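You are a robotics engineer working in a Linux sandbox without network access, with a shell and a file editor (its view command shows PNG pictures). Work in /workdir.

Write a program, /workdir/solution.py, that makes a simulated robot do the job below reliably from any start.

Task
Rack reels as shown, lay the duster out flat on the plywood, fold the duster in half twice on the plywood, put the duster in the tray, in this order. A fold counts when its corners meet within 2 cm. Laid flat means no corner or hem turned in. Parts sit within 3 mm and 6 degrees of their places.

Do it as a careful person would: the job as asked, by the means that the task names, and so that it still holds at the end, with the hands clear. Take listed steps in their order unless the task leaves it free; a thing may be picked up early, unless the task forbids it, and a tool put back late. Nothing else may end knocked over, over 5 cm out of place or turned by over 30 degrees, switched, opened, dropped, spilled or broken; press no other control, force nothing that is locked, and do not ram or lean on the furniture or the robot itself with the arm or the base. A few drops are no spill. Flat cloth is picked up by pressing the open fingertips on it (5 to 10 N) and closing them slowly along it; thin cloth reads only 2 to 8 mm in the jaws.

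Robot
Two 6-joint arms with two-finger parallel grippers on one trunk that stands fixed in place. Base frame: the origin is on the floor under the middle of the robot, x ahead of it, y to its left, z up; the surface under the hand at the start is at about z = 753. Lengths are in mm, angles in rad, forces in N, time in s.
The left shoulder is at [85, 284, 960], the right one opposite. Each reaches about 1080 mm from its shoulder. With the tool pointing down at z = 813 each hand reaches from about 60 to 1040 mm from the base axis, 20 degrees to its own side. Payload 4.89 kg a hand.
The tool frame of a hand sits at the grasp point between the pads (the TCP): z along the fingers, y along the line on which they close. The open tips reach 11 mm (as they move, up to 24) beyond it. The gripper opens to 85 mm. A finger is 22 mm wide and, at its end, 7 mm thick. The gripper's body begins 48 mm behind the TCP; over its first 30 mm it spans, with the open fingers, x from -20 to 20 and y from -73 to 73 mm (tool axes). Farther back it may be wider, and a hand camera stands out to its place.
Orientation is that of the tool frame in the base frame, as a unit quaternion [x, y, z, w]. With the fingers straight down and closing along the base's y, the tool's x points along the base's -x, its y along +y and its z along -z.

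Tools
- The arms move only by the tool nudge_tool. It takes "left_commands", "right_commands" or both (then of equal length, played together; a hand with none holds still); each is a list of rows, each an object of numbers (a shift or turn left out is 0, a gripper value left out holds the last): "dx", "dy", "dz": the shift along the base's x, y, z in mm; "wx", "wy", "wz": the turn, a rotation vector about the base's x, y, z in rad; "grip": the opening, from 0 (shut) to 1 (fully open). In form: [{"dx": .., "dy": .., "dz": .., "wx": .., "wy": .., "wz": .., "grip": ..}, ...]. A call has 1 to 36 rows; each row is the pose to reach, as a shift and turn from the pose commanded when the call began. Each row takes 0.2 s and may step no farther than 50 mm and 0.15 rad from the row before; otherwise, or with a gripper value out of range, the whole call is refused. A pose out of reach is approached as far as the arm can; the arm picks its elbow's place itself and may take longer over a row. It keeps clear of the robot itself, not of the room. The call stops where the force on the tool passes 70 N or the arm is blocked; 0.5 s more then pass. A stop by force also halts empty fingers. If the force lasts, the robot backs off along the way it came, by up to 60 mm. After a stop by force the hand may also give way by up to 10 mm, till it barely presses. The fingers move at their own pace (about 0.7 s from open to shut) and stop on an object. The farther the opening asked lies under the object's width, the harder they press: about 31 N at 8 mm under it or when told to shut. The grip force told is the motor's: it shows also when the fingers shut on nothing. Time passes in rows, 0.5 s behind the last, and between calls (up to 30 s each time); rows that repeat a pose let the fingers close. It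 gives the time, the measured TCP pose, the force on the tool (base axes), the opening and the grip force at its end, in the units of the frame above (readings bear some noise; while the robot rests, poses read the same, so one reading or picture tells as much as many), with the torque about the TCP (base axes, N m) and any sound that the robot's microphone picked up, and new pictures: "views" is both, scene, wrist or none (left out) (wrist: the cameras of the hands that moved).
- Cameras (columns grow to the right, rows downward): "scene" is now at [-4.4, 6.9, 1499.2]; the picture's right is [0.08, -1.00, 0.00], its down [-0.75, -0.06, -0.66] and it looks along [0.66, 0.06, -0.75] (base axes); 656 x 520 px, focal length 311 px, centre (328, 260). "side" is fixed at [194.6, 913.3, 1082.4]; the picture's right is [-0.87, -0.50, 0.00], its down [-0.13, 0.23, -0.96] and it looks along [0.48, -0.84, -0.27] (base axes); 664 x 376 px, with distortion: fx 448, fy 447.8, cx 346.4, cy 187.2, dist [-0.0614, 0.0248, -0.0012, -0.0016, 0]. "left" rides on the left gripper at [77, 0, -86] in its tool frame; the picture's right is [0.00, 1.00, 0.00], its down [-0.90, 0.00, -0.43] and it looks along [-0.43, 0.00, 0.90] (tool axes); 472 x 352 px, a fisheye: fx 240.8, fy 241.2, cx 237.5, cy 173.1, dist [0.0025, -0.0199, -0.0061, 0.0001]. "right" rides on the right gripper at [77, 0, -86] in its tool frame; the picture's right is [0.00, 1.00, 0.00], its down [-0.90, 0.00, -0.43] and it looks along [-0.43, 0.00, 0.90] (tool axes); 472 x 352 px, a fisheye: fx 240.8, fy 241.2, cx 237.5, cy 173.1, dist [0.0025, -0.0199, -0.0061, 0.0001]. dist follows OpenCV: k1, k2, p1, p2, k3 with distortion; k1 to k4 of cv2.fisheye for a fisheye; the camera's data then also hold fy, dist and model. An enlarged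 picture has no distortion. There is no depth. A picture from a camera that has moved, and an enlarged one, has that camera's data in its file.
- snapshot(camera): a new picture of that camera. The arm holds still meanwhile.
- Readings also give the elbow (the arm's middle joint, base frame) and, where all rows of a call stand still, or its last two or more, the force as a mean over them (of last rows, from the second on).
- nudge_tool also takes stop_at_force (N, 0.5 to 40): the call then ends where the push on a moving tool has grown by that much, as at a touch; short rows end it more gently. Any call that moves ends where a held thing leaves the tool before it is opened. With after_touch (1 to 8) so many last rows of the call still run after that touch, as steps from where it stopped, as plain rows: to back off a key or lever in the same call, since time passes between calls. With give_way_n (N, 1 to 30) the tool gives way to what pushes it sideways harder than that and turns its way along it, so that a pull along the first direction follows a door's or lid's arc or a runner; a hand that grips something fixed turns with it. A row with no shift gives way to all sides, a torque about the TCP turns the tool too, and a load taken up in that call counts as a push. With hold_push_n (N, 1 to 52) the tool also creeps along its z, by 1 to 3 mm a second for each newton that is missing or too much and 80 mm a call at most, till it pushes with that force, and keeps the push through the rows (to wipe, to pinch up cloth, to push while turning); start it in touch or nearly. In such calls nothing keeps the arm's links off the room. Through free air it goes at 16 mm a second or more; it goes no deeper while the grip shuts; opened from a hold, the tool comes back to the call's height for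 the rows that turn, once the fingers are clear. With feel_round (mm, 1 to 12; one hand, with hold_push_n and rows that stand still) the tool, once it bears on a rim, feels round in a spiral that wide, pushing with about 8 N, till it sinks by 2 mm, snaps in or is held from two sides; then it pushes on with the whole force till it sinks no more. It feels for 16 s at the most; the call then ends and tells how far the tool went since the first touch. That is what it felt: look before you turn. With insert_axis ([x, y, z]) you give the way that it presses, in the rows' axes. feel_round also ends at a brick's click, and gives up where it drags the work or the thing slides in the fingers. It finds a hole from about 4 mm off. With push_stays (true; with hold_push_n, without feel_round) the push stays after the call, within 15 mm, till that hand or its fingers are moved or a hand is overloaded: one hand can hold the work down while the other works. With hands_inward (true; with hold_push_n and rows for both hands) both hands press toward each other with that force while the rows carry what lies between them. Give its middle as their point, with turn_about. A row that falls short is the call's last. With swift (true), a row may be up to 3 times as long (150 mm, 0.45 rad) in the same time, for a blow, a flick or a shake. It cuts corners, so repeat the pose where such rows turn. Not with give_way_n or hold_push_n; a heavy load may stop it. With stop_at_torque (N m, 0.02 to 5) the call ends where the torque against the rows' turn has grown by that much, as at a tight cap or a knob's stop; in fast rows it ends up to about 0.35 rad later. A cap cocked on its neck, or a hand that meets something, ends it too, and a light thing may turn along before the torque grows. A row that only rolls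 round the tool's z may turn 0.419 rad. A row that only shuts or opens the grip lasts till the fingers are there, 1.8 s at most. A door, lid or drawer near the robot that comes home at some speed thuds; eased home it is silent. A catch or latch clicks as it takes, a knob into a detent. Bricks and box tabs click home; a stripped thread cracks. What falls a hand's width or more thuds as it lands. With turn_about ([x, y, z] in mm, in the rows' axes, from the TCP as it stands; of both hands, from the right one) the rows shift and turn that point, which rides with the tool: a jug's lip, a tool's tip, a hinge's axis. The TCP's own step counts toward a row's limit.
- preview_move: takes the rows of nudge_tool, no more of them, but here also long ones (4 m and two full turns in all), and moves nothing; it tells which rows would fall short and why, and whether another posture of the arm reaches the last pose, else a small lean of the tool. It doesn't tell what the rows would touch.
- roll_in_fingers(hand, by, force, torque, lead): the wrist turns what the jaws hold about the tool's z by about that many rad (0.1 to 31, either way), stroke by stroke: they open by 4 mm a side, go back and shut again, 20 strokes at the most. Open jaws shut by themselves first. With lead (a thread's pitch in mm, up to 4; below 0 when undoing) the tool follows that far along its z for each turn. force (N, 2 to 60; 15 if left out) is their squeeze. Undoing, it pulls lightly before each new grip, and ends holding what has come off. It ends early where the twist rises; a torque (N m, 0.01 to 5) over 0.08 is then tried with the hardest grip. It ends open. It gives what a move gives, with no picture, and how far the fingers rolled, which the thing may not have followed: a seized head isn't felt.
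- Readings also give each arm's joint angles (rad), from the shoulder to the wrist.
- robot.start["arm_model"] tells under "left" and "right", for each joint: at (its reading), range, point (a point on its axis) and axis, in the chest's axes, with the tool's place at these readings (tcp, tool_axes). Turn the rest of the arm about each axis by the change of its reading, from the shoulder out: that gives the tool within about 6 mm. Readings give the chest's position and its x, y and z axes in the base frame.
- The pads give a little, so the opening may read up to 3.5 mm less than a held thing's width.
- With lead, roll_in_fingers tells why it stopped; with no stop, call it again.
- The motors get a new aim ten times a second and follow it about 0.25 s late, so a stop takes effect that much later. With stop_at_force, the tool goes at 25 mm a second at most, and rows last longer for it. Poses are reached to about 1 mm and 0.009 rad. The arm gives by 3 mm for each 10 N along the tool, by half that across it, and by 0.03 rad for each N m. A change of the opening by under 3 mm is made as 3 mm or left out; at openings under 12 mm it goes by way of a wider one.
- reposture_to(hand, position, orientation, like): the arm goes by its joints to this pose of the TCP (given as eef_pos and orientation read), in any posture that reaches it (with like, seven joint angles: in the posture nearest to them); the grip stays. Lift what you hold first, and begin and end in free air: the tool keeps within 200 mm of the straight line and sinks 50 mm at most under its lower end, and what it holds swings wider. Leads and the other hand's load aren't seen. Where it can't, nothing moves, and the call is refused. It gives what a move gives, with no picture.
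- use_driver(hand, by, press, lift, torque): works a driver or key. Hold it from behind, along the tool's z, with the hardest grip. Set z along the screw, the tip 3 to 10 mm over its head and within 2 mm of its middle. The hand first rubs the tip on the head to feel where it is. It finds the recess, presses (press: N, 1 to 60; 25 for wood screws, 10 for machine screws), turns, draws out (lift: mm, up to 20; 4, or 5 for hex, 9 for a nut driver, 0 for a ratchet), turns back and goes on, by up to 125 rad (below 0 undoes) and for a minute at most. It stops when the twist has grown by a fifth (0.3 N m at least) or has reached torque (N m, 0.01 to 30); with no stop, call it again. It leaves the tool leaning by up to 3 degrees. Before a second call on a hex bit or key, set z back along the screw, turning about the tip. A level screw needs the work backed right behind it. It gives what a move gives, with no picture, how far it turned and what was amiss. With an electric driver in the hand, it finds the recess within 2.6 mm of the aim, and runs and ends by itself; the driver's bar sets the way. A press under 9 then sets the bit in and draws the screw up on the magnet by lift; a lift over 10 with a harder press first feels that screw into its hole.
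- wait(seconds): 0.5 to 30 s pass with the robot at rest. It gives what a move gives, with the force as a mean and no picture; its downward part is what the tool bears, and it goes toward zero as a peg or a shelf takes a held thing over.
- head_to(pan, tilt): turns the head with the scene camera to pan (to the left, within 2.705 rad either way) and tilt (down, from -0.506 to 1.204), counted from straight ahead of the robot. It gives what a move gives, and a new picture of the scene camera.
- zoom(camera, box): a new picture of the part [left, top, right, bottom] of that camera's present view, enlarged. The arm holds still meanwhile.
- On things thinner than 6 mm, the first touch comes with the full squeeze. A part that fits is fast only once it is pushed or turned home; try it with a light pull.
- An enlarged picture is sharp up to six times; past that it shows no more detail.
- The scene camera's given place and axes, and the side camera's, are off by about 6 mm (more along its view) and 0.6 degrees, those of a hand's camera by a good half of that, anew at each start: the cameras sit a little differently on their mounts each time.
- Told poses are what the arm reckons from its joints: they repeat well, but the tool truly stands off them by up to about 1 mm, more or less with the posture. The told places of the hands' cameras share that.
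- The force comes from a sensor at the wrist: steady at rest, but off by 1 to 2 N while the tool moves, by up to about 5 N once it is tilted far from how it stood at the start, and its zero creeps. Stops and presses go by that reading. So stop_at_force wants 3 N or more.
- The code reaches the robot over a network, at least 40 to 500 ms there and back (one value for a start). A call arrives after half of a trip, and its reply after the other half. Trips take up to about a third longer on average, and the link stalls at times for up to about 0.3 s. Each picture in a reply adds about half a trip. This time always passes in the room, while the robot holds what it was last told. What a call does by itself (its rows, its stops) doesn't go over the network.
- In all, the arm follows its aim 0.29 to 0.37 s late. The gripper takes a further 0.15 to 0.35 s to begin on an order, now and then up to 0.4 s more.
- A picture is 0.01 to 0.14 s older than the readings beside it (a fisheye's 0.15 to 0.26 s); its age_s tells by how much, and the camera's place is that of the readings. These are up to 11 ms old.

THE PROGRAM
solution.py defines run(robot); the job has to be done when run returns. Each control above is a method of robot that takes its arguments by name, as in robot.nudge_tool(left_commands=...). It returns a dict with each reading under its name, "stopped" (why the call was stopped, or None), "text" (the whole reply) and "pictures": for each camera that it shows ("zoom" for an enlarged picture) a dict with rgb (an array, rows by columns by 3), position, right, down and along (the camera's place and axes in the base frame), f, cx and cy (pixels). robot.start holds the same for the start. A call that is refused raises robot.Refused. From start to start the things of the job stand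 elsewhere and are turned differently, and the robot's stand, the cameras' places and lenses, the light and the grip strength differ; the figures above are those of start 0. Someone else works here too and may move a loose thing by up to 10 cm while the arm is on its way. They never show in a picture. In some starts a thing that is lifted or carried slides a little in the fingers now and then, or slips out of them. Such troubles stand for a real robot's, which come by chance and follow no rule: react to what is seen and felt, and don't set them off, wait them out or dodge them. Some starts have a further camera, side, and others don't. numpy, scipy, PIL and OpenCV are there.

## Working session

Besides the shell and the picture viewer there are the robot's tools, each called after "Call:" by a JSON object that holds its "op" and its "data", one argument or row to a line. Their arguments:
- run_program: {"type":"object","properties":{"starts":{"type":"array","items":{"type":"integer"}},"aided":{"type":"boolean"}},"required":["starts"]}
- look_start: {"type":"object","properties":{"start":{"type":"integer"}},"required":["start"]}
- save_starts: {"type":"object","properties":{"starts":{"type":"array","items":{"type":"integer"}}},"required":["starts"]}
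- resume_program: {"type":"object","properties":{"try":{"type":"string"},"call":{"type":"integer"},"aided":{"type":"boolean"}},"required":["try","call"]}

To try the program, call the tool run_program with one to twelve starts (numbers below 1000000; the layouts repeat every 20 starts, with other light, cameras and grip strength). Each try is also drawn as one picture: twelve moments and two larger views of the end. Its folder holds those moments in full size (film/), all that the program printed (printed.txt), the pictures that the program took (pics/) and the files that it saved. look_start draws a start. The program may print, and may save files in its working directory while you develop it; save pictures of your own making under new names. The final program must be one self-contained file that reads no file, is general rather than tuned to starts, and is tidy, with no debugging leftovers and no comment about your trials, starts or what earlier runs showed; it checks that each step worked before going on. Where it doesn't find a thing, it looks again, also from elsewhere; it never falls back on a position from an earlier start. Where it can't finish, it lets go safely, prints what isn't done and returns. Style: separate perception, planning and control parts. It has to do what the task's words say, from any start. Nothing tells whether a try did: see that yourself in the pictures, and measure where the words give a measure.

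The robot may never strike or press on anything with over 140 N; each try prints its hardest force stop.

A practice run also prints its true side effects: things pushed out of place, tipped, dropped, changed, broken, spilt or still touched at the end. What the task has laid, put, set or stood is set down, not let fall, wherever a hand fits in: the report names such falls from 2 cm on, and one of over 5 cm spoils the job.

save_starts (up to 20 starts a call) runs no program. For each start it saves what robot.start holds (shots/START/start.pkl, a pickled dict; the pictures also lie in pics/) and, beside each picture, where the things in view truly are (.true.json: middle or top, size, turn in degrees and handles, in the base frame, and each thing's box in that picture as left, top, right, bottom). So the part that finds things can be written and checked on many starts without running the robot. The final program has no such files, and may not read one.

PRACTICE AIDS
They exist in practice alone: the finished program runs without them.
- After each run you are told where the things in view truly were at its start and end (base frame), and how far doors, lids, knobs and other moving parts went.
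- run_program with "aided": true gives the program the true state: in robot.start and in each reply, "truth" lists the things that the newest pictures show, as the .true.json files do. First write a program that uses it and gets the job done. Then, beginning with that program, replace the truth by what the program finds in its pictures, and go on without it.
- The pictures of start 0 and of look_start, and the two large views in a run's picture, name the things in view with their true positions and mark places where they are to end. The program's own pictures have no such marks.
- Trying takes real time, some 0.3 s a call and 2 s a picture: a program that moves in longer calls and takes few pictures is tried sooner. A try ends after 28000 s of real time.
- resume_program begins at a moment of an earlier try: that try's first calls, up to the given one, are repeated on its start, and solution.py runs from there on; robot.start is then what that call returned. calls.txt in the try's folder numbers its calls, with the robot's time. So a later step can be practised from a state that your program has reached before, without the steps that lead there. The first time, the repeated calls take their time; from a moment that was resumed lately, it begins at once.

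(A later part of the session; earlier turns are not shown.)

```bash
cd /workdir && cat src/f_plan.py src/h_control.py src/z_run.py dev/x_heap.py dev/heapsum.sh dev/hooks.py dev/x_obs.py
```

```text
# ======================================================================================
# Planning: hand poses
# ======================================================================================

SIDES = {"left": 1, "right": -1}
OPEN = 85.0
CAMERA_AHEAD, CAMERA_BEHIND = 77.0, 86.0  # a hand camera's place along the tool's x and -z
TRAVEL_Z = 895.0  # at this height the fingers and a reel in them pass over the pegs


@dataclass
class Pose:
    """Where a hand is to be; a gap of None leaves the fingers as they are."""
    position: np.ndarray
    rotation: Rotation
    gap: float = None

    def shifted(self, shift):
        return Pose(self.position + shift, self.rotation, self.gap)

    def raised_to(self, z):
        return Pose(at(self.position, z), self.rotation, self.gap)

    def with_gap(self, gap):
        return Pose(self.position, self.rotation, gap)


def facing_down(yaw):
    """Fingers straight down. At yaw 0 they close along y and the camera is on the robot's side."""
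    return Rotation.from_rotvec(UP * yaw) * Rotation.from_quat([0, 1, 0, 0])


def tip_reach(gap):
    """How far the fingertips stand beyond the TCP; they swing on links 57 mm long."""
    return np.sqrt(57.0 ** 2 - max(gap / 2 - 6.3, 0) ** 2) - 33.0


def within_reach(hand, position):
    """The nearest place at that height where the hand can point straight down."""
    foot = np.array([60.0, 420.0 * SIDES[hand]])  # where the arm's upright axis stands
    reach = 100 + np.sqrt(805.0 ** 2 - (position[2] - 718) ** 2)
    return at(foot + unit(position[:2] - foot) * min(distance(position, foot), reach), position[2])


def viewing_pose(hand, target, yaw, height, slant=0.25):
    """The pose whose camera, `height` over the table, has the target a little ahead of it."""
    place = np.asarray(target[:2]) + heading(yaw) * (CAMERA_AHEAD - slant * height)
    return Pose(within_reach(hand, at(place, TABLE_Z + height - CAMERA_BEHIND)), facing_down(yaw))


def resting_pose(hand):
    """Out of the other arm's way and out of the cameras' view."""
    return Pose(np.array([450.0, 480.0 * SIDES[hand], 1080.0]), facing_down(0), OPEN)


def clearance(tips, yaw, gap, posts):
    """The least room between a downright hand and upright posts (x, y, radius, height of the top)."""
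    parts = np.array([  # middle and half size ahead, half size across, underside above the tips
        [0, 11, gap / 2 + 9, 0], [0, 19, gap / 2 + 28, 25], [0, 22, 73, 62], [-CAMERA_AHEAD, 24, 24, 85]])
    posts = np.reshape(posts, (-1, 1, 4))
    offset = posts[..., :2] - tips[:2]
    ahead = np.maximum(np.abs(offset @ heading(yaw) - parts[:, 0]) - parts[:, 1], 0)
    across = np.maximum(np.abs(offset @ left_of(heading(yaw))) - parts[:, 2], 0)
    beside, above = np.hypot(ahead, across) - posts[..., 2], tips[2] + parts[:, 3] - posts[..., 3]
    room = np.where((beside > 0) & (above > 0), np.hypot(beside, above), np.maximum(beside, above))
    return room.min(initial=1000.0)


def rack_posts(rack):
    """The rack's pegs and what is stacked on them, as posts."""
    pegs = [(*rack.peg(colour), 4.0, PEG_TOP_Z) for colour in range(3)]
    return pegs + [(*rack.peg(colour), REEL_RADII[level], stack_top(level + 1))
                   for colour in range(3) for level in range(rack.levels[colour])]


def grip_depth(size):
    """How far the fingertips reach down a reel's side; a deeper grip on a large one puts the peg in the palm."""
    return 9.5 if size == 0 else 13.0


def plan_reel_grasp(reel, others, rack):
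    """The yaw and the pose, still open, that take a reel with most room and the camera on the robot's side."""
    gap = 2 * reel.radius + 18
    tips = reel.top - UP * grip_depth(reel.size)
    posts = rack_posts(rack) + [(*other.top[:2], other.radius, other.top[2]) for other in others]
    yaw = max(np.arange(-1.5, 1.51, 0.05),
              key=lambda y: min(clearance(tips, y, gap, posts), 16) - abs(y) - 14 * max(abs(y) - 0.7, 0))
    return yaw, Pose(tips + UP * tip_reach(2 * reel.radius), facing_down(yaw), gap)


def plan_fallen_grasp(patch, size):
    """The pose that takes a fallen reel across its round, and the lean at which it is to be set down."""
    radius = REEL_RADII[size]
    yaw = wrap(patch.yaw + np.pi / 2 * np.abs(patch.sides - 2 * radius).argmax(), np.pi)
    tips = at(patch.middle, TABLE_Z + radius - 8)
    grasp = Pose(tips + UP * tip_reach(2 * radius), facing_down(yaw), 2 * radius + 26)
    return grasp, 0.87 if patch.sides.min() < REEL_HEIGHT + 2 else 0.0


def crowds_a_peg(reel, rack):
    return any(distance(reel.top, rack.peg(colour)) < reel.radius + 42 for colour in range(3))


def free_place(spots, reels, rack):
    """The place with most room among the spots where reels have stood."""
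    low, high = np.min(spots, axis=0), np.max(spots, axis=0)
    places = [low + (high - low) * shares for shares in itertools.product(np.linspace(0.1, 0.9, 17), repeat=2)]

    def worth(place):
        room = [distance(place, reel.top) - reel.radius for reel in reels]
        room += [distance(place, rack.peg(colour)) - 70 for colour in range(3)]
        return min(*room, 70) - 0.1 * distance(place, (low + high) / 2)

    return max(places, key=worth)


def plan_reel_seat(hand, held, peg, axis):
    """The pose that has the held reel level on its place on a peg, with its spokes square to the rack."""
    level = Rotation.from_rotvec(np.cross(held.normal, UP))
    turn = Rotation.from_rotvec(UP * wrap(axis - held.spokes, np.pi / 2)) * level
    return Pose(at(peg, stack_top(held.size + 1)) + turn.apply(hand.position - held.top), turn * hand.rotation)


# ======================================================================================
# Control
# ======================================================================================

WIDE_BOX = [90, 5, 385, 250]  # the part of a hand camera's picture that the fingers leave free
CLOSE_BOX = [110, 0, 365, 215]  # the part that shows what lies straight under the camera
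NEAR_BOX = [142, 90, 332, 280]  # the part that shows the jaws and what lies under them
ROWS_PER_CALL = 36


class Trouble(Exception):
    """A step did not work; the job looks again and makes another attempt."""


class Arms:
    """Moves the hands through poses and keeps the newest readings."""

    def __init__(self, robot):
        self.robot = robot
        self.reading = robot.start
        self.mend = {"left": np.zeros(6), "right": np.zeros(6)}

    def pose(self, hand):
        return Pose(np.array(self.reading[hand + "_eef_pos"], float),
                    Rotation.from_quat(self.reading[hand + "_orientation"]))

    def gap(self, hand):
        return self.reading[hand + "_finger_gap"]

    def look(self, hand, box=WIDE_BOX):
        return View(self.robot.zoom(camera=hand, box=box)["pictures"]["zoom"], self.mend[hand])

    def look_round(self, pan):
        return View(self.robot.head_to(pan=pan, tilt=0.8)["pictures"]["scene"])

    def play(self, tracks, **options):
        """Run one pose a row for each hand; tell why the robot stopped early, or None."""
        origins = {hand: self.pose(hand) for hand in tracks}
        for first in range(0, len(next(iter(tracks.values()))), ROWS_PER_CALL):
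            commands = {}
            for hand, track in tracks.items():
                poses = track[first:first + ROWS_PER_CALL]
                commands[hand + "_commands"] = [self.row(origins[hand], pose) for pose in poses]
                origins[hand] = poses[-1]
            try:
                self.reading = self.robot.nudge_tool(views="none", **commands, **options)
            except self.robot.Refused as refusal:
                raise Trouble(f"a move was refused: {refusal}") from refusal
            if self.reading["stopped"]:
                break
        return self.reading["stopped"]

    @staticmethod
    def row(origin, pose):
        turn = (pose.rotation * origin.rotation.inv()).as_rotvec()
        row = dict(zip(("dx", "dy", "dz", "wx", "wy", "wz"), map(float, [*(pose.position - origin.position), *turn])))
        if pose.gap is not None:
            row["grip"] = float(np.clip(pose.gap / OPEN, 0, 1))
        return row

    def tracks(self, paths, step):
        """Cut the hands' paths into rows, so that the hands pass their waypoints together."""
        tracks = {hand: [self.pose(hand)] for hand in paths}
        for goals in zip(*paths.values()):
            legs = [(track, track[-1], goal, goal.position - track[-1].position,
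                     (goal.rotation * track[-1].rotation.inv()).as_rotvec())
                    for track, goal in zip(tracks.values(), goals)]
            count = max(int(max(np.linalg.norm(shift) / step, np.linalg.norm(turn) / 0.14)) + 1
                        for *_, shift, turn in legs)
            for track, start, goal, shift, turn in legs:
                track += [Pose(start.position + shift * share, Rotation.from_rotvec(turn * share) * start.rotation,
                               goal.gap) for share in np.arange(1, count + 1) / count]
        return {hand: track[1:] for hand, track in tracks.items()}

    def move(self, step=48.0, rest=0, **paths):
        """Move through free air, and stand still for `rest` rows at the end."""
        tracks = {hand: track + track[-1:] * rest for hand, track in self.tracks(paths, step).items()}
        stopped = self.play(tracks)
        if stopped:
            raise Trouble(f"a move was cut short: {stopped}")
        for hand, path in paths.items():
            if np.linalg.norm(self.pose(hand).position - path[-1].position) > 12:
                raise Trouble(f"the {hand} hand did not reach its place")

    def feel(self, force, **goals):
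        """Move slowly to the goals or to the first touch; tell whether there was one."""
        return bool(self.play(self.tracks({hand: [goal] for hand, goal in goals.items()}, 10.0), stop_at_force=force))

    def set_gap(self, **gaps):
        self.play({hand: [self.pose(hand).with_gap(gap)] for hand, gap in gaps.items()})

    def rise(self, hand, z):
        """Go straight up to height z, unless the hand is there already."""
        if self.pose(hand).position[2] < z - 3:
            self.move(**{hand: [self.pose(hand).raised_to(z)]})

    def travel(self, rest=0, **goals):
        """Lift both empty hands clear, then take each to its goal or else to its resting pose."""
        paths = {}
        for hand in SIDES:
            pose = self.pose(hand)
            paths[hand] = [pose.raised_to(max(pose.position[2], TRAVEL_Z)), goals.get(hand) or resting_pose(hand)]
        self.move(rest=rest, **paths)

    def take_up(self, pinches):
        """Press the open fingertips on the cloth and close them along it."""
        opened = {hand: pinch.closed_to(pinch.span) for hand, pinch in pinches.items()}
        self.travel(**{hand: pose.raised_to(TRAVEL_Z) for hand, pose in opened.items()})
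        self.move(step=30, **{hand: [pose.shifted(UP * 14)] for hand, pose in opened.items()})
        for _ in range(4):
            self.play({hand: [self.pose(hand)] * 7 for hand in pinches}, hold_push_n=7)
            if all(self.reading[hand + "_force"][2] > 4.5 for hand in pinches):
                break
        log("pressed", {hand: self.pose(hand).position - opened[hand].position for hand in pinches})  #DEV
        self.play({hand: [pose.shifted(UP * (self.pose(hand).position - opened[hand].position))
                          for pose in pinch.closing()] for hand, pinch in pinches.items()}, hold_push_n=7)
        log("closed", {hand: self.gap(hand) for hand in pinches})  #DEV
        if not all(pinch.bite[0] < self.gap(hand) < pinch.bite[1] for hand, pinch in pinches.items()):
            raise Trouble("the fingers did not take up the cloth as planned")


# ======================================================================================
# The job as a whole
# ======================================================================================

STEPS = ("rack the reels", "lay the duster out flat", "fold it once", "fold it again", "put it in the tray")


def attempt(action):
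    """Do one step of clearing up; if it fails, the next one is still tried."""
    try:
        action()
    except Trouble as trouble:
        print(f"While clearing up: {trouble}.")


def run(robot):
    arms = Arms(robot)
    racking, folding = Racking(arms), None
    try:
        arms.travel(left=arms.pose("left"))
        racking.run()
        folding = Folding(arms, racking.rack)
        folding.run()
        print("The reels are racked, and the duster lies folded in the tray.")
    except (GiveUp, Trouble, robot.Refused) as reason:
        print(f"Not done: {', '.join(STEPS[folding.stage + 1 if folding else 0:])} ({reason}).")
        attempt(folding.let_go if folding else racking.put_back)
    attempt(arms.travel)
_tiles = []
def _dbg(outline, corners, plans):
    im = np.clip(outline.plan.rgb, 0, 255).astype(np.uint8).copy(); c = lambda p: tuple(int(v) for v in outline.plan.cells(p))
    for k in corners:
        cv2.circle(im, c(k.place), 6, (0, 0, 255), 2); cv2.putText(im, "%.1f" % k.doubt, c(k.place - k.inward * 25), 0, 0.8, (0, 0, 255), 2)
    if "duster" in _T:
        for i, p in enumerate(_T["duster"]["own_corners"]): cv2.putText(im, "ABCD"[i], c(np.array(p[:2]) + [-8, 8]), 0, 0.8, (255, 0, 255), 2)
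    if plans:
        for p in plans[0].pinches.values(): cv2.line(im, c(p.tip), c(p.tip[:2] - p.inward * p.span), (0, 160, 0), 6)
        cv2.putText(im, "%d s%d %s" % (len(_tiles), plans[0].sense, "sure" if plans[0].sure else ""), (60, 90), 0, 1.1, (255, 255, 255), 3)
    _tiles.append(cv2.resize(im[50:-50, 50:-50], (230, 230), interpolation=cv2.INTER_AREA))
    cv2.imwrite("tiles.png", np.hstack(_tiles + [_tiles[0] * 0] * (8 - len(_tiles)))[..., ::-1])
def _dev(robot):
    arms = Arms(robot)
    arms.travel(left=arms.pose("left"))
    r = Racking(arms); r.survey(); r.calibrate_camera()
    f = Folding(arms, r.rack); f.find_things()
    kind = KINDS[int(abs(_T["large red reel"]["centre"][0]) + abs(_T["large red reel"]["centre"][1])) % len(KINDS)]
    log("KIND", kind)
    view = f.view_from("left", f.place, 330, 0.12, CLOSE_BOX); o = find_duster(view, f.place, 300)
    plan = plan_spreads(find_corners(o), o)[0]
    if kind in "AB":
        arms.take_up(plan.pinches)
        holds = spread_holds(folding_place(f.board, f.rack), 1, 266)
        arms.move(step=25, rest=2, **{h: [arms.pose(h).shifted(UP * 70), spread_path(holds[h], 5, 1)[0]] for h in SIDES})
        if kind == "A": arms.set_gap(right=50.0)
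        else: arms.set_gap(right=50.0, left=50.0)
        f.let_go(); f.spreads = 1
    else:
        f.spread(); f.judge(f.view_duster()); _tiles.clear()
        p = plan_first_fold(f.outline.corners())
        if kind == "C": f.fold({"left": p["left"]})
        else:
            f.fold(p); f.judge(f.view_duster())
            f.fold({h: (a, b + [25, 35, 0]) for h, (a, b) in plan_second_fold(f.outline.corners()).items()})
    f.judge(f.view_duster()); log("SPOILT", robot.n, f.stage)
    for k in range(8):
        try: f.spread()
        except Trouble as t: log("TROUBLE", t); f.let_go()
        f.judge(f.view_duster())
        if f.stage == FLAT: break
    log("RESULT", kind, k + 1, f.stage, tcloth()[2])
KINDS = "ABCD"
cd /workdir; for d in runs/$1_start*; do echo "$d $(grep -hE "KIND|SPOILT|RESULT|TROUBLE|Error|GiveUp" $d/log.txt | cut -d' ' -f2- | cut -c1-70 | tr '\n' ';') open: $(grep TRUE $d/log.txt | sed -E 's/.*, ([0-9.]+)\)$/\1/' | tr '\n' ' ')"; done
python3 dev/mont.py dev/o.png 1 1840 runs/$1_start*/tiles.png


# ---------------- dev hooks ----------------
np.set_printoptions(precision=1, suppress=True, linewidth=220)
_T = {}
_now = [0.0]
def log(*a):
    with open("log.txt", "a") as f: print("[%.1f]" % _now[0], *a, file=f)
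def terr(name, p):
    return (np.asarray(p[:2]) - _T[name]["centre"][:2]) if name in _T else None
def perr(colour, p, rack):
    if "reel rack" not in _T: return None
    t = _T["reel rack"]; ax = np.radians(t["yaw"]); ax = rack.axis + wrap(ax - rack.axis, np.pi)
    return p - (np.array(t["centre"][:2]) + heading(ax) * 76 * (1 - colour))
def tcloth():
    t = _T.get("duster")
    return t and (np.array(t["own_corners"]).astype(int).tolist(), t["top_z"], t["lies_open"])
class _Spy:
    def __init__(s, robot):
        s._r = robot; s.start = robot.start; s.Refused = robot.Refused; s.n = 0; s.note(robot.start)
    def note(s, r):
        for t in r.get("truth") or []: _T[t["name"] + ("_top" if "top" in t else "")] = t
        _now[0] = r.get("time", _now[0])
    def __getattr__(s, k):
        f = getattr(s._r, k)
        def g(**kw):
            r = f(**kw); s.note(r); s.n += 1
            if k == "nudge_tool":
                with open("moves.txt", "a") as o:
                    print(s.n, "[%.1f]" % r["time"], {a: (len(b) if isinstance(b, list) else b) for a, b in kw.items() if a != "views"},
                          *[f"| {h[0]} {np.array(r[h+'_eef_pos'])} F{np.array(r[h+'_force'])} gap {r[h+'_finger_gap']} gf {r[h+'_grip_force']}" for h in ("left", "right") if h + "_commands" in kw],
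                          r["text"].split("time:")[0].strip()[:300].replace("\n", " "), *[l for l in r["text"].split("\n") if "out of reach" in l], file=o)
            if k == "zoom":
                import json
                with open("truths.jsonl", "a") as o: print(json.dumps(dict(n=s.n, truth=r.get("truth"))), file=o)
            return r
        return g
_run = run
def run(robot):
    import traceback
    try: _dev(_Spy(robot))
    except Exception:
        log(traceback.format_exc()); print(traceback.format_exc()[-600:])
_dev = _run
_shots = []
def shot(arms, cam, tag, box=None, flip=False):
    r = arms.robot.zoom(camera=cam, box=box or [80, 0, 395, 235]); im = r["pictures"]["zoom"]["rgb"]
    if flip: im = im[::-1, ::-1]
    k = min(380 / im.shape[1], 300 / im.shape[0]); im = cv2.resize(np.ascontiguousarray(im), None, fx=k, fy=k, interpolation=cv2.INTER_AREA)
    t = np.zeros((300, 380, 3), np.uint8); t[:im.shape[0], :im.shape[1]] = im
    cv2.putText(t, f"{len(_shots)} {tag}", (5, 20), 0, 0.6, (255, 0, 255), 2); _shots.append(t)
    L = _shots + [t * 0] * (-len(_shots) % 5)
    cv2.imwrite("sheet.png", np.vstack([np.hstack(L[i:i + 5]) for i in range(0, len(L), 5)])[..., ::-1])
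    if "duster" in _T:
        C = np.array(_T["duster"]["own_corners"]); D = C - C[1]
        log(tag, C[1], D[[0, 3, 2]].astype(int).tolist(), "max %.0f" % max(distance(a, b) for a in C for b in C), "top", _T["duster"]["top_z"], "gap", arms.gap("right"))
def observer(arms, x, y=190):
    arms.move(left=[Pose(np.array([x, y, 870.0]), Rotation.from_rotvec([-0.9, 0, 0]) * facing_down(-np.pi / 2), OPEN)])
def take(arms, hand, pinch, push):
    opened = pinch.closed_to(pinch.span)
    arms.rise(hand, 860)
    arms.move(step=40, **{hand: [opened.raised_to(880), opened.shifted(UP * 14)]})
    arms.play({hand: [arms.pose(hand)] * 7}, hold_push_n=push)
    off = UP * (arms.pose(hand).position - opened.position)
    arms.play({hand: [p.shifted(off) for p in pinch.closing()]}, hold_push_n=push)
    log("closed", off, arms.gap(hand))
    return off
```

```bash
cd /workdir && cat src/c_reels.py src/j_reeljob.py
```

```text
# ======================================================================================
# Perception: reels and rack
# ======================================================================================

@dataclass
class Circle:
    centre: np.ndarray
    radius: float
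    share: float  # how much of its outline was seen


@dataclass
class Reel:
    colour: int
    size: int
    spokes: float  # the bearing of one of its four spokes
    rim: Circle
    normal: np.ndarray = field(default_factory=UP.copy)

    @property
    def top(self):
        return self.rim.centre

    @property
    def radius(self):
        return REEL_RADII[self.size]


@dataclass
class Rack:
    middle: np.ndarray
    axis: float  # the bearing from the blue peg to the red one
    levels: list  # how many reels each peg carries

    def peg(self, colour):
        return self.middle + heading(self.axis) * PEG_PITCH * (1 - colour)


def reel_name(colour, size):
    return f"{REEL_SIZES[size]} {COLOURS[colour]} reel"


def tint(rgb, colour):
    """How far one colour channel stands out over the other two."""
    others = np.delete(rgb, colour, axis=-1).max(axis=-1)
    return (rgb[..., colour] - others) / (rgb.mean(axis=-1) + 15)


def whiteness(rgb):
    return rgb.min(axis=-1)


def circle_points(centre, radii, normal=UP, count=72):
    """Points round a centre, as an array of angles by radii; the first angle is along x."""
    first = unit(np.array([1.0, 0, 0]) - normal * normal[0])
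    angles = np.arange(count) * 2 * np.pi / count
    ways = np.outer(np.cos(angles), first) + np.outer(np.sin(angles), np.cross(normal, first))
    return centre + ways[:, None, :] * np.asarray(radii, float)[None, :, None]


def rim_ridge(rgb):
    """How much each place along a ray looks like the middle of a reel's bright rim."""
    level = ndimage.gaussian_filter1d(whiteness(rgb), 2.0, axis=1)
    inside, outside = np.roll(level, 9, axis=1), np.roll(level, -9, axis=1)
    return (level - np.maximum((inside + outside) / 2, inside)) / (level.max(axis=1)[:, None] + 15)


def rim_edge(rgb):
    """How much each place along a ray looks like the inner edge of a rim that is seen from close by."""
    level = ndimage.gaussian_filter1d(whiteness(rgb), 1.0, axis=1)
    return (np.roll(level, -2, axis=1) - np.roll(level, 2, axis=1)) / (level.max(axis=1)[:, None] + 15)


def disc_edge(rgb, colour):
    """How much each place along a ray looks like the edge of a coloured disc."""
    level = ndimage.gaussian_filter1d(tint(rgb, colour), 2.0, axis=1)
    return 1.7 * (np.roll(level, 5, axis=1) - np.roll(level, -5, axis=1))


def trace_circle(view, centre, radius, feature, reach, normal=UP):
    """The points near a circle where rays from its middle meet the feature."""
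    points = circle_points(centre, radius + np.arange(-reach - 2.5, reach + 2.6, 0.25), normal)
    rgb = view.sample(points)
    response = feature(rgb)
    rays, best = np.arange(len(points)), response[:, 10:-10].argmax(axis=1) + 10
    return points[rays, best][(response[rays, best] > 0.07) & (rgb.max(axis=2).min(axis=1) > 0)]


def fit_circle(view, centre, radius, feature, reach):
    """The level circle of about this radius near `centre`."""
    circle = Circle(np.array(centre, float), radius, 0.0)
    for width in (reach, 2.0):
        points = trace_circle(view, circle.centre, circle.radius, feature, width)[:, :2]
        if len(points) < 12:
            return Circle(circle.centre, radius, 0.0)
        grid = np.arange(-width, width + 0.1, 0.5)
        trials = circle.centre[:2] + np.stack(np.meshgrid(grid, grid), axis=-1).reshape(-1, 2)
        off = np.linalg.norm(points - trials[:, None], axis=2) - circle.radius
        first = trials[np.exp(-(off / 1.2) ** 2).sum(axis=1).argmax()]
        fit = least_squares(lambda v: np.linalg.norm(points - v[:2], axis=1) - v[2] * radius, [*first, 1.0],
                            bounds=([-np.inf, -np.inf, 0.92], [np.inf, np.inf, 1.08]), loss="cauchy", f_scale=0.4)
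        circle = Circle(at(fit.x, centre[2]), fit.x[2] * radius, np.sum(np.abs(fit.fun) < 0.9) / 72)
    return circle


def read_face(view, top, radius, normal=UP):
    """The colour of a reel's face, how strong it is, the spokes' bearing and how clear they are."""
    rgb = view.sample(circle_points(top, np.linspace(HUB_RADIUS + 3, radius - 4, 8), normal, 240))
    tints = [np.median(tint(rgb, colour)) for colour in range(3)]
    quarter = np.median(whiteness(rgb).reshape(4, 60, -1), axis=0).mean(axis=1)  # a peg may hide one spoke
    wave = np.fft.rfft(quarter)
    crest = np.fft.rfft(np.maximum(quarter - (quarter.max() + quarter.min()) / 2, 0))
    return int(np.argmax(tints)), max(tints), -np.angle(crest[1]) / 4, abs(wave[1]) / (abs(wave[0]) + 1)


def rim_score(plan, radius):
    """How much each cell looks like the middle of a reel of this radius."""
    level = whiteness(plan.rgb)
    rings = [plan.ring_mean(level, r - 0.6, r + 0.6) for r in radius - RIM_INSET + np.arange(-4, 5)]
    return np.max([(rim - np.maximum((inside + outside) / 2, inside)) / (rim + 15)
                   for inside, rim, outside in zip(rings, rings[3:], rings[6:])], axis=0)


def disc_score(plan, colour):
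    """How much each cell looks like the middle of one of the rack's discs."""
    level = np.clip(tint(plan.rgb, colour), -0.1, 0.4)
    return (plan.ring_mean(level, DISC_RADIUS - 4, DISC_RADIUS - 1)
            - plan.ring_mean(level, DISC_RADIUS + 1, DISC_RADIUS + 3))


def read_reel(view, top, size, reach=2.5):
    """The upright reel of this size with its face near `top`, or None."""
    rim = fit_circle(view, top, REEL_RADII[size] - RIM_INSET, rim_ridge, reach)
    colour, strength, spokes, clear = read_face(view, rim.centre, rim.radius + RIM_INSET)
    return Reel(colour, size, spokes, rim) if rim.share > 0.6 and strength > 0.12 and clear > 0.08 else None


def find_reels(view, centre, half):
    """The reels that stand upright on the table."""
    plan = PlanView(view, centre, half, TABLE_Z + REEL_HEIGHT)
    coloured = np.max([plan.ring_mean(tint(plan.rgb, c), 8, 14) for c in range(3)], axis=0) > 0.1
    found = [read_reel(view, at(place, TABLE_Z + REEL_HEIGHT), size)
             for size, radius in enumerate(REEL_RADII)
             for place in plan.peaks(rim_score(plan, radius) * coloured, 0.12, 12)[:20]]
    reels = []
    for reel in sorted(filter(None, found), key=lambda r: -r.rim.share):
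        if all(distance(reel.top, other.top) > 25 for other in reels):
            reels.append(reel)
    return reels


def find_wire(view, centre, half, colour):
    """The patches that can be a reel of this colour, however it lies."""
    plan = PlanView(view, centre, half, TABLE_Z + REEL_HEIGHT)
    patches = find_patches(plan, closed(ndimage.binary_opening(tint(plan.rgb, colour) > 0.35), 5))
    return [patch for patch in patches if patch.sides.min() > 14 and 24 < patch.sides.max() < 100]


def stack_top(level):
    """The height of what lies uppermost on a peg that carries `level` reels."""
    return DISC_Z + REEL_HEIGHT * level


def read_peg(view, place, colour, levels=(3, 2, 1, 0), reach=4.0):
    """The middle of a peg near `place` and the number of reels on it, or None."""
    for level in levels:
        if level == 0:
            disc = fit_circle(view, at(place, DISC_Z), DISC_RADIUS, lambda rgb: disc_edge(rgb, colour), reach)
            return (disc.centre[:2], 0) if disc.share > 0.55 else None
        reel = read_reel(view, at(place, stack_top(level)), level - 1, reach)
        if reel and reel.colour == colour:
            return reel.top[:2], level
    return None


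def find_rack(view, centre, half):
    """The rack, known by a red, a green and a blue disc or stack in a row; or None."""
    pegs = [[], [], []]
    for level in range(4):
        plan = PlanView(view, centre, half, stack_top(level))
        rims = rim_score(plan, REEL_RADII[level - 1]) if level else None
        for colour in range(3):
            if level:
                places = plan.peaks(rims * (plan.ring_mean(tint(plan.rgb, colour), 8, 14) > 0.1), 0.12, 12)
            else:
                places = plan.peaks(disc_score(plan, colour), 0.04, 12)
            pegs[colour] += filter(None, (read_peg(view, place, colour, [level]) for place in places[:5]))
    racks = []
    for row in itertools.product(*pegs):
        red, green, blue = places = np.array([place for place, _ in row])
        misfit = distance((red + blue) / 2, green) / 2.5 + abs(distance(red, blue) / PEG_PITCH - 2) / 0.12
        if misfit < 1.5:
            racks.append((misfit, Rack(places.mean(axis=0), bearing(red - blue), [])))
    if not racks:
        return None
    rack = min(racks, key=lambda entry: entry[0])[1]
    rack.levels = [max(level for place, level in pegs[c] if distance(place, rack.peg(c)) < 8) for c in range(3)]
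    return rack


def on_rack(view, place, peg):
    """Whether what looks like a reel on the table is the disc or the stack of this peg."""
    pixel = view.project(at(place, TABLE_Z + REEL_HEIGHT))
    return any(distance(view.on_plane(pixel, UP * stack_top(level)), peg) < 12 for level in range(4))


def find_held_reel(view, colour, size, top, across):
    """The reel in the jaws, which close along `across`; it may have slid or tipped between them."""
    rim, inner = REEL_RADII[size] - RIM_INSET, REEL_RADII[size] - 2 * RIM_INSET
    along = np.cross(across, UP)
    level = ndimage.gaussian_filter(whiteness(view.rgb).astype(np.float32), 1.5)

    def placed(values):
        normal = UP * np.cos(values[3]) + along * np.sin(values[3])
        return top + along * values[0] + across * values[1] + UP * values[2], normal

    def contrast(values):
        centre, normal = placed(values)
        pixels = view.project(circle_points(centre, [rim, rim - 3.2, HUB_RADIUS, 3.0], normal, 36))
        band, wire, hub, hole = ndimage.map_coordinates(level, [pixels[..., 1], pixels[..., 0]], order=1).mean(0)
        return band - wire + 0.5 * (hub - hole)

    trials = itertools.product(np.arange(-12, 12.1, 1.5), [-1.5, 0, 1.5], np.arange(-10, 6.1, 2),
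                               np.arange(-0.3, 0.31, 0.1))
    values = np.array(max(trials, key=contrast), float)
    for radius, feature, reach in ((rim, rim_ridge, 3.0), (inner, rim_edge, 1.5), (inner, rim_edge, 1.0)):
        centre, normal = placed(values)
        pixels = view.project(trace_circle(view, centre, radius, feature, reach, normal))
        if len(pixels) < 20:
            return None

        def misses(trial):
            middle, face = placed(trial)
            return np.linalg.norm(view.on_plane(pixels, middle, face) - middle, axis=1) - radius

        values, left = refine(misses, values, [1, 1, 1, 0.03], 0.3)
    centre, normal = placed(values)
    face, _, spokes, _ = read_face(view, centre, REEL_RADII[size], normal)
    circle = Circle(centre, rim, np.sum(np.abs(left) < 0.6) / 72)
    return Reel(colour, size, spokes, circle, normal) if circle.share > 0.5 and face == colour else None


# ======================================================================================
# The job: racking the reels
# ======================================================================================

ATTEMPTS = 24
SURVEY = (((0, 0), 0), ((0, 0), 0.7), ((100, 0), -0.5), ((-120, 0), 0), ((0, -220), 0), ((0, 160), 0),
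          ((-100, -350), -0.5), ((100, -350), 0))  # shifts and yaws of the views, tried in turn


class GiveUp(Exception):
    """A step cannot be finished."""


class Racking:
    """Stacks the reels on their pegs with the left hand: first the large, then the medium, then the small."""

    def __init__(self, arms):
        self.arms = arms
        self.area = arms.pose("left").position[:2] + [60.0, 0.0]
        self.reels = {}  # the loose reels, by colour and size
        self.spots = []  # where reels have stood
        self.rack = None
        self.home = None  # where the reel in the jaws can be set down
        self.unchecked = None  # the reel that was taken last, until it has been seen on its peg

    def run(self):
        setback = "the reels did not stay on the rack"
        for _ in range(ATTEMPTS):
            try:
                self.put_back()
                self.survey()
                crowding = [key for key, reel in self.reels.items() if crowds_a_peg(reel, self.rack)]
                if self.missing():
                    self.set_aside(*self.find_fallen())
                elif crowding:
                    self.set_aside(self.aim(crowding[0])[1])
                elif self.wanted() or self.unchecked:
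                    self.rack_all()
                else:
                    return
            except Trouble as trouble:
                log("TROUBLE", trouble)  #DEV
                setback = trouble
        raise GiveUp(setback)

    def wanted(self):
        """The reels that are not yet on the rack, in the order in which they are to go on it."""
        return [(colour, size) for size in range(3) for colour in (2, 1, 0) if self.rack.levels[colour] <= size]

    def missing(self):
        return [key for key in self.wanted() if key not in self.reels]

    def rack_all(self):
        if not self.arms.mend["left"].any():
            self.calibrate_camera()
        if self.unchecked and self.rack.levels[self.unchecked.colour] > self.unchecked.size:
            self.square_up(self.unchecked)
        while self.wanted():
            reel, yaw = self.pick(self.wanted()[0])
            self.place(reel, yaw)
            self.square_up(reel)
        self.area = self.rack.middle

    def view_from(self, target, yaw, height, slant=0.25):
        self.arms.rise("left", TRAVEL_Z)
        gap = None if self.home else OPEN
        self.arms.move(left=[viewing_pose("left", target, yaw, height, slant).with_gap(gap)], rest=2)
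        return self.arms.look("left")

    def note_reels(self, view, centre, half):
        """Take down the loose reels that a view shows."""
        found = {(reel.colour, reel.size): reel for reel in reversed(find_reels(view, centre, half))
                 if not (self.rack and on_rack(view, reel.top, self.rack.peg(reel.colour)))}
        self.reels.update(found)
        return found

    def survey(self):
        """Find the rack and the reels that are still loose, looking from further places as needed."""
        self.reels, fresh = {}, False
        for shift, yaw in SURVEY:
            target = self.area + shift
            view = self.view_from(target, yaw, 420)
            rack = find_rack(view, target, 400)
            if rack and fresh:
                self.rack.levels = list(map(max, rack.levels, self.rack.levels))
            elif rack:
                self.rack, fresh = rack, True
            self.note_reels(view, target, 400)
            log("survey", target, rack, sorted(self.reels))  #DEV
            if fresh and not self.missing():
                break
        if self.rack is None:
            raise GiveUp("the rack was not found")
        self.reels = {key: reel for key, reel in self.reels.items() if key in self.wanted()}
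        places = [reel.top[:2] for reel in self.reels.values()]
        self.area = np.mean(places + [self.rack.middle], axis=0)
        self.spots += places

    def calibrate_camera(self):
        """Learn how the hand camera sits on its mount by looking at the reels from several sides."""
        sightings = []
        for yaw, height in ((0.0, 420), (1.0, 330), (0.0, 250), (-1.0, 330)):
            view = self.view_from(self.area, yaw, height)
            sightings += [(view, key, reel.rim, reel.radius - RIM_INSET)
                          for key, reel in self.note_reels(view, self.area, 330).items()]
        sightings = [s for s in sightings if distance(s[2].centre, self.reels[s[1]].top) < 25]
        if sightings:
            self.arms.mend["left"] = calibrate(sightings)
        view = View(view.picture, self.arms.mend["left"])
        self.rack = find_rack(view, self.area, 400) or self.rack
        self.note_reels(view, self.area, 330)
        log("mend", self.arms.mend["left"][:3], np.degrees(self.arms.mend["left"][3:]) * 10, len(sightings), self.rack)  #DEV

    def plan_grasp(self, key):
        return plan_reel_grasp(self.reels[key], [r for k, r in self.reels.items() if k != key], self.rack)

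    def aim(self, key):
        """Take a last look at a reel from right above it; give the yaw and the pose that take it."""
        for _ in range(3):
            expected = self.reels[key].top
            self.arms.rise("left", TRAVEL_Z)
            self.arms.move(left=[self.plan_grasp(key)[1].raised_to(TRAVEL_Z)], rest=2)
            if key not in self.note_reels(self.arms.look("left"), expected, 170):
                raise Trouble(f"the {reel_name(*key)} is no longer where it was")
            if distance(self.reels[key].top, expected) < 12:
                break
        return self.plan_grasp(key)

    def pick(self, key):
        yaw, grasp = self.aim(key)
        arms, reel = self.arms, self.reels[key]
        log("pick", reel_name(*key), reel.top, "err", terr(reel_name(*key), reel.top), "yaw %.2f" % yaw)  #DEV
        arms.move(left=[grasp.raised_to(TRAVEL_Z - 15), grasp.shifted(UP * (grip_depth(reel.size) + 8))], step=35)
        if arms.feel(6, left=grasp):
            raise Trouble(f"the fingers met something above the {reel_name(*key)}")
        arms.set_gap(left=0.0)
        if not -4.5 < arms.gap("left") - 2 * reel.radius < 2.5:
            arms.set_gap(left=grasp.gap)
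            raise Trouble(f"the jaws did not close on the {reel_name(*key)}")
        self.home, self.unchecked = grasp, self.reels.pop(key)
        return reel, yaw

    def place(self, reel, yaw):
        """Bring the held reel over its peg, look at both, and thread it on."""
        arms, name = self.arms, reel_name(reel.colour, reel.size)
        for attempt in range(4):
            facing = wrap(yaw + self.rack.axis - reel.spokes, np.pi / 2)
            hover = Pose(at(self.rack.peg(reel.colour) + heading(facing) * 20, TRAVEL_Z + 10), facing_down(facing))
            arms.move(left=[arms.pose("left").raised_to(TRAVEL_Z), hover], step=40, rest=2)
            view, hand = arms.look("left", NEAR_BOX), arms.pose("left")
            top = hand.position + UP * (grip_depth(reel.size) - tip_reach(2 * reel.radius))
            held = find_held_reel(view, reel.colour, reel.size, top, at(left_of(heading(facing)), 0))
            if held is None or not self.holds(reel.size):
                raise Trouble(f"the {name} does not sit in the jaws")
            peg = read_peg(view, self.rack.peg(reel.colour), reel.colour, [reel.size], reach=6.0)
            log("held", held.top - top, np.degrees(held.normal[:2]), "%.2f" % held.rim.share, "err", terr(name, held.top), "peg", peg and peg[0] - self.rack.peg(reel.colour), "err", peg and perr(reel.colour, peg[0], self.rack))  #DEV
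            if peg is None:
                self.find_rack_again()
                if self.rack.levels[reel.colour] != reel.size:
                    raise Trouble(f"the peg is not ready for the {name}")
            elif self.thread(plan_reel_seat(hand, held, peg[0], self.rack.axis), reel.size, attempt > 0):
                self.rack.levels[reel.colour] += 1
                return self.release(reel)
        raise Trouble(f"the {name} did not go onto its peg")

    def square_up(self, reel):
        """Look at the reel that was just racked, and turn it on its peg if its spokes are not square."""
        arms, top = self.arms, at(self.rack.peg(reel.colour), stack_top(reel.size + 1))
        if distance(arms.pose("left").position, top) > 15:
            over = Pose(at(top, TRAVEL_Z + 10), facing_down(wrap(self.rack.axis, np.pi / 2)), 2 * reel.radius + 11)
            arms.move(left=[over], rest=2)
        for _ in range(3):
            above = arms.pose("left")
            seated = read_reel(arms.look("left", NEAR_BOX), top, reel.size, 4.0)
            if seated is None or seated.colour != reel.colour:
                raise Trouble(f"the {reel_name(reel.colour, reel.size)} is not to be seen on its peg")
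            turn = wrap(self.rack.axis - seated.spokes, np.pi / 2)
            log("seated", "%.1f" % np.degrees(turn), "%.2f" % seated.rim.share, "true", _T.get(reel_name(reel.colour, reel.size), {}).get("yaw"), _T.get("reel rack", {}).get("yaw"))  #DEV
            if abs(turn) < 0.07:
                break
            grasp = Pose(seated.top + UP * (tip_reach(2 * reel.radius) - grip_depth(reel.size)), above.rotation)
            arms.move(step=25, left=[grasp.raised_to(TRAVEL_Z), grasp.shifted(UP * 20)])
            arms.feel(6, left=grasp)
            arms.set_gap(left=0.0)
            arms.move(left=[Pose(grasp.position, Rotation.from_rotvec(UP * turn) * grasp.rotation)], rest=1)
            self.release(reel)
        self.unchecked = None

    def release(self, reel):
        self.arms.set_gap(left=2 * reel.radius + 11)
        self.home = None
        self.arms.move(left=[self.arms.pose("left").raised_to(TRAVEL_Z + 10)], rest=2)

    def find_rack_again(self):
        for yaw in (0.0, 0.7, -0.7):
            target = (self.area + self.rack.middle) / 2
            rack = find_rack(self.view_from(target, yaw, 380), self.rack.middle, 300)
            if rack:
                self.rack = rack
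                return
        raise Trouble("the rack is not to be seen")

    def thread(self, seat, size, search):
        """Lower the held reel over the peg to its seat; with `search`, feel for the peg if it is missed."""
        arms = self.arms
        run = PEG_TOP_Z - stack_top(size)
        arms.move(left=[seat.shifted(UP * (run + 14)), seat.shifted(UP * (run + 5))], step=25)
        arms.feel(7, left=seat.shifted(-UP * 3))
        if search and self.holds(size) and arms.pose("left").position[2] > seat.position[2] + run - 8:
            arms.play({"left": [arms.pose("left")] * 2}, hold_push_n=5, feel_round=5)
            arms.feel(7, left=arms.pose("left").raised_to(seat.position[2] - 3))
        log("thread", arms.pose("left").position - seat.position, arms.reading["left_force"], arms.reading["stopped"])  #DEV
        if not self.holds(size):
            raise Trouble("a reel slipped out of the jaws over its peg")
        return arms.pose("left").position[2] < seat.position[2] + 6

    def holds(self, size):
        return self.arms.gap("left") > 2 * REEL_RADII[size] - 5

    def find_fallen(self):
        """The grasp for a missing reel that lies on its side or leans on something, and the lean to set it down."""
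        for target in (self.area, np.mean(self.spots + [self.area], axis=0)):
            view = self.view_from(target, 0.0, 420)
            for colour, size in self.missing():
                for patch in find_wire(view, target, 300, colour):
                    if not on_rack(view, patch.middle, self.rack.peg(colour)) and all(
                            distance(patch.middle, reel.top) > reel.radius for reel in self.reels.values()):
                        above = self.view_from(patch.middle, 0.0, 260, 0.0)
                        log("patch", patch, find_wire(above, patch.middle, 70, colour))  #DEV
                        for close in find_wire(above, patch.middle, 70, colour):
                            if distance(close.middle, patch.middle) < 15:
                                return plan_fallen_grasp(close, size)
        raise GiveUp("not found: " + ", ".join(reel_name(*key) for key in self.missing()))

    def set_aside(self, grasp, lean=0.0):
        """Take a reel that has fallen, and stand it on a free place of the table."""
        arms = self.arms
        arms.move(left=[grasp.raised_to(TRAVEL_Z)], rest=1)
        arms.feel(6, left=grasp)
        arms.set_gap(left=0.0)
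        place = free_place(self.spots + [self.area], self.reels.values(), self.rack)
        rotation = facing_down(1.2) * Rotation.from_rotvec([0, lean, 0]) if lean else grasp.rotation
        log("aside", arms.pose("left").position - grasp.position, arms.gap("left"), place, lean)  #DEV
        self.home = Pose(at(place, TABLE_Z + 22), rotation, grasp.gap)
        self.put_back()

    def put_back(self):
        """Set a reel that is still in the jaws down on the table, and lift the hand clear."""
        arms, place = self.arms, self.home
        self.home = None
        if place:
            arms.set_gap(left=0.0)
            if arms.gap("left") > 20:
                arms.rise("left", TRAVEL_Z)
                over = place.with_gap(None)
                arms.move(left=[over.raised_to(TRAVEL_Z), over.shifted(UP * 45)])
                arms.feel(5, left=over.shifted(-UP * 8))
            arms.set_gap(left=place.gap)  # jaws that lost their reel may have shut on a peg
        arms.rise("left", TRAVEL_Z)
```

```bash
cd /workdir && diff dev/src_036/g_clothplan.py src/g_clothplan.py; diff dev/src_036/k_clothjob.py src/k_clothjob.py; diff dev/src_036/d_cloth.py src/d_cloth.py
```

```text
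53a54,62
> @dataclass
> class Spread:
>     """Two holds to hang the cloth up by."""
>     pinches: dict
>     sense: float  # which way along x the cloth is trailed out
>     sure: bool  # whether these are two neighbouring corners
>     cost: float
> 
> 
59a69,73
> def end_pinch(end, hand):
>     """The hold on any point of the outline."""
>     return Pinch(at(end.place + end.inward * 40, PLYWOOD_Z + 6), end.inward, -SIDES[hand], 46.0, (1.5, 18.0))
> 
> 
64,68c78,85
< def plan_corner_pair(corners, outline):
<     """The holds on two neighbouring corners, and which way along x to trail the cloth out; or None."""
<     doubt = 2.6 if outline.area > 0.75 * DUSTER_SIDE ** 2 else 1.3
<     plans = []
<     for pair in itertools.combinations([corner for corner in corners[:5] if corner.doubt < doubt], 2):
---
> def can_take(hand, pinch):
>     return wrist_turn(pinch) < 2 and distance(within_reach(hand, pinch.tip + UP * 140), pinch.tip) < 1
> 
> 
> def plan_spreads(corners, outline):
>     """The ways to hang the cloth up by two points of its outline, best first."""
>     spreads = []
>     for pair in itertools.combinations(corners, 2):
70c87
<         chord = unit(left.place - right.place)
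---
>         chord, length = unit(left.place - right.place), distance(left.place, right.place)
72,77c89,97
<         pinches = {"left": corner_pinch(left, "left", sense), "right": corner_pinch(right, "right", sense)}
<         turn = max(map(wrist_turn, pinches.values()))
<         reached = all(distance(within_reach(hand, p.tip + UP * 140), p.tip) < 1 for hand, p in pinches.items())
<         if 210 < distance(left.place, right.place) < DUSTER_SIDE + 20 and chord[1] > 0.45 and turn < 2 and reached:
<             plans.append((left.doubt + right.doubt + 0.2 * turn - 0.4 * sense, pinches, sense))
<     return min(plans, key=lambda plan: plan[0])[1:] if plans else None
---
>         ends = {"left": left, "right": right}
>         pinches = {hand: corner_pinch(end, hand, sense) if end.doubt < 1.5 else end_pinch(end, hand)
>                    for hand, end in ends.items()}
>         if length > 170 and chord[1] > 0.3 and all(itertools.starmap(can_take, pinches.items())):
>             sure = max(left.doubt, right.doubt) < 1.5 and 210 < length < DUSTER_SIDE + 20
>             cost = (left.doubt + right.doubt + 0.2 * max(map(wrist_turn, pinches.values())) - 0.4 * sense
>                     + abs(length - 290) / 80)
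>             spreads.append(Spread(pinches, sense, sure, cost))
>     return sorted(spreads, key=lambda spread: (not spread.sure, spread.cost))
86,88c106,108
< def spread_holds(middle, sense):
<     """The two corner holds as they are when the cloth lies flat round `middle`."""
<     return {hand: Pinch(at(middle + [sense * 135, side * P["apart"]], PLYWOOD_Z + 6), np.array([0.0, -side]), -side)
---
> def spread_holds(middle, sense, apart):
>     """The two holds, `apart` from each other, as they are when the cloth lies flat round `middle`."""
>     return {hand: Pinch(at(middle + [sense * 135, side * apart / 2], PLYWOOD_Z + 6), np.array([0.0, -side]), -side)
93,94c113,114
<     """The hand's places while the cloth is hung up, and while it is trailed out to the flat hold."""
<     poses = [hold.pose(gap, shift=np.array([-sense * back, 0, up])) for back, up in (
---
>     """The hand's places while the cloth is hung up (the first two) and trailed out to the flat hold."""
>     return [hold.pose(gap, shift=np.array([-sense * back, 0, up])) for back, up in (
96,97d115
<     poses = [pose.shifted([min(805 - pose.position[0], 0), 0, 0]) for pose in poses]
<     return poses[:2], poses[2:]
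100,106c118,123
< def plan_loosening(corners, outline, count):
<     """A hold for one hand on a cloth that shows no pair of free corners; each count gives another."""
<     ends = corners[:4] + [Corner(place, unit(outline.middle - place), np.inf) for place in outline.corners()]
<     end = ends[count % len(ends)]
<     hand = "left" if end.place[1] > 0 else "right"
<     holds = [Pinch(at(end.place + end.inward * 42, PLYWOOD_Z + 6), end.inward, side, 48.0, (1.5, 16.0)) for side in (1, -1)]
<     return hand, min(holds, key=wrist_turn)
---
> def plan_loosening(corners, count):
>     """A hold for one hand on a cloth that two hands cannot take; each count gives another."""
>     holds = [(hand, replace(end_pinch(corner, hand), side=side)) for corner in corners
>              for hand, side in itertools.product(sorted(SIDES, key=lambda h: -SIDES[h] * corner.place[1]), (1, -1))]
>     holds = [(hand, pinch) for hand, pinch in holds if can_take(hand, pinch) and wrist_turn(pinch) <= np.pi / 2]
>     return holds[count % len(holds)] if holds else None
12c12,13
<         self.spreads = self.loosenings = 0
---
>         self.spreads = 0
>         self.misses = 0  # spreads in a row in which the fingers took no hold
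84c85,88
<         return stage == self.stage or outline.lies_within(self.board, np.add(PLYWOOD_SIZE, 10))
---
>         if stage == self.stage:
>             return True
>         room_to_fold = stage != FLAT or outline.middle[0] > folding_place(self.board, self.rack)[0] - 22
>         return room_to_fold and outline.lies_within(self.board, np.add(PLYWOOD_SIZE, 10))
87c91
<         """Hang the duster up by two neighbouring corners and trail it out flat on the plywood."""
---
>         """Hang the duster up by two corners, or else by two other ends, and trail it out on the plywood."""
89,91c93,94
<         large = self.outline is not None or self.spreads or self.loosenings
<         view = self.view_from("left", self.place, 430) if large else self.view_from("left", self.place, 330, 0.12, CLOSE_BOX)
<         outline = find_duster(view, self.place, 300)
---
>         view = self.view_from("left", self.place, *((430,) if self.spreads else (330, 0.12, CLOSE_BOX)))
>         outline = find_duster(view, self.place, 330)
95,96c98,100
<         log("corners", [(c.place, round(float(c.doubt), 2)) for c in corners[:4]])  #DEV
<         plan = plan_corner_pair(corners, outline)
---
>         plans = plan_spreads(corners, outline)
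>         log("corners", [(c.place, round(float(c.doubt), 2)) for c in corners[:6]])  #DEV
>         if "_dbg" in globals(): _dbg(outline, corners, plans[self.misses:])  #DEV
98,107c102,119
<         if plan is None or self.spreads > 4:
<             return self.loosen(corners, outline)
<         pinches, sense = plan
<         arms.take_up(pinches)
<         self.place = folding_place(self.board, self.rack) if sense > 0 else self.board - [45.0, 0.0]
<         holds = spread_holds(self.place, sense)
<         paths = {hand: spread_path(hold, arms.gap(hand), sense) for hand, hold in holds.items()}
<         arms.move(step=25, rest=3, **{hand: [arms.pose(hand).shifted(UP * 70)] + paths[hand][0] for hand in SIDES})
<         log("hanging", arms.gap("left"), arms.gap("right"), arms.reading["left_force"], arms.reading["right_force"])  #DEV
<         arms.move(step=20, **{hand: paths[hand][1] for hand in SIDES})
---
>         self.misses += 1
>         if self.misses > len(plans):
>             return self.loosen(corners)
>         plan = plans[self.misses - 1]
>         arms.take_up(plan.pinches)
>         self.misses = 0
>         self.place = folding_place(self.board, self.rack)
>         if plan.sense < 0:
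>             self.place[0] = 555.0  # as far out as the hands can begin to trail it toward the robot
>         lift = {hand: [arms.pose(hand).shifted(UP * 70)] for hand in SIDES}
>         apart = 266.0
>         if not plan.sure:
>             apart = self.stretch(plan, lift)
>         holds = spread_holds(self.place, plan.sense, apart)
>         paths = {hand: spread_path(hold, arms.gap(hand), plan.sense) for hand, hold in holds.items()}
>         arms.move(step=25, rest=3, **{hand: (lift[hand] if plan.sure else []) + paths[hand][:2] for hand in SIDES})
>         log("hanging", arms.gap("left"), arms.gap("right"), arms.reading["left_force"], arms.reading["right_force"], apart)  #DEV
>         arms.move(step=20, **{hand: paths[hand][2:] for hand in SIDES})
110c122,135
<     def loosen(self, corners, outline):
---
>     def stretch(self, plan, lift):
>         """Hang the duster up and draw the hands apart until it is taut; tell how far apart they are to stay."""
>         arms = self.arms
> 
>         def hanging(apart):
>             return {hand: spread_path(hold, arms.gap(hand), plan.sense)[0]
>                     for hand, hold in spread_holds(self.place, plan.sense, apart).items()}
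> 
>         slack = min(distance(*(pinch.tip for pinch in plan.pinches.values())) - 20, 300)
>         arms.move(step=25, rest=2, **{hand: lift[hand] + [pose] for hand, pose in hanging(slack).items()})
>         arms.feel(3, **hanging(320))
>         return distance(arms.pose("left").position, arms.pose("right").position) - 20
> 
>     def loosen(self, corners):
112,113c137,141
<         hand, pinch = plan_loosening(corners, outline, self.loosenings)
<         self.spreads, self.loosenings = 0, self.loosenings + 1
---
>         plan = plan_loosening(corners, self.spreads)
>         if plan is None:
>             raise GiveUp("the duster is out of reach")
>         hand, pinch = plan
>         self.misses = 0
78c78
<     """The places on the outline that look like a corner of the cloth itself, best first."""
---
>     """The points of the outline, first those that look most like a corner of the cloth itself."""
84c84
<     for index in np.nonzero((bend > 0.9) & (bend >= ndimage.maximum_filter1d(bend, 31, mode="wrap")))[0]:
---
>     for index in np.nonzero((bend > 0.7) & (bend >= ndimage.maximum_filter1d(bend, 31, mode="wrap")))[0]:
96a97
>         options = [Corner(border[index], unit(ahead[index] - behind[index]), 2.0 + abs(bend[index] - 2.3))]
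101,102c102,103
<             corners.append(Corner(place, unit(one + other), doubt))
<             corners[-1].dev = np.round([opening, *crooked, distance(place, border[index]), *tints, *lengths], 2).tolist()  #DEV
---
>             options.append(Corner(place, unit(one + other), doubt))
>         corners.append(min(options, key=lambda corner: corner.doubt))
```

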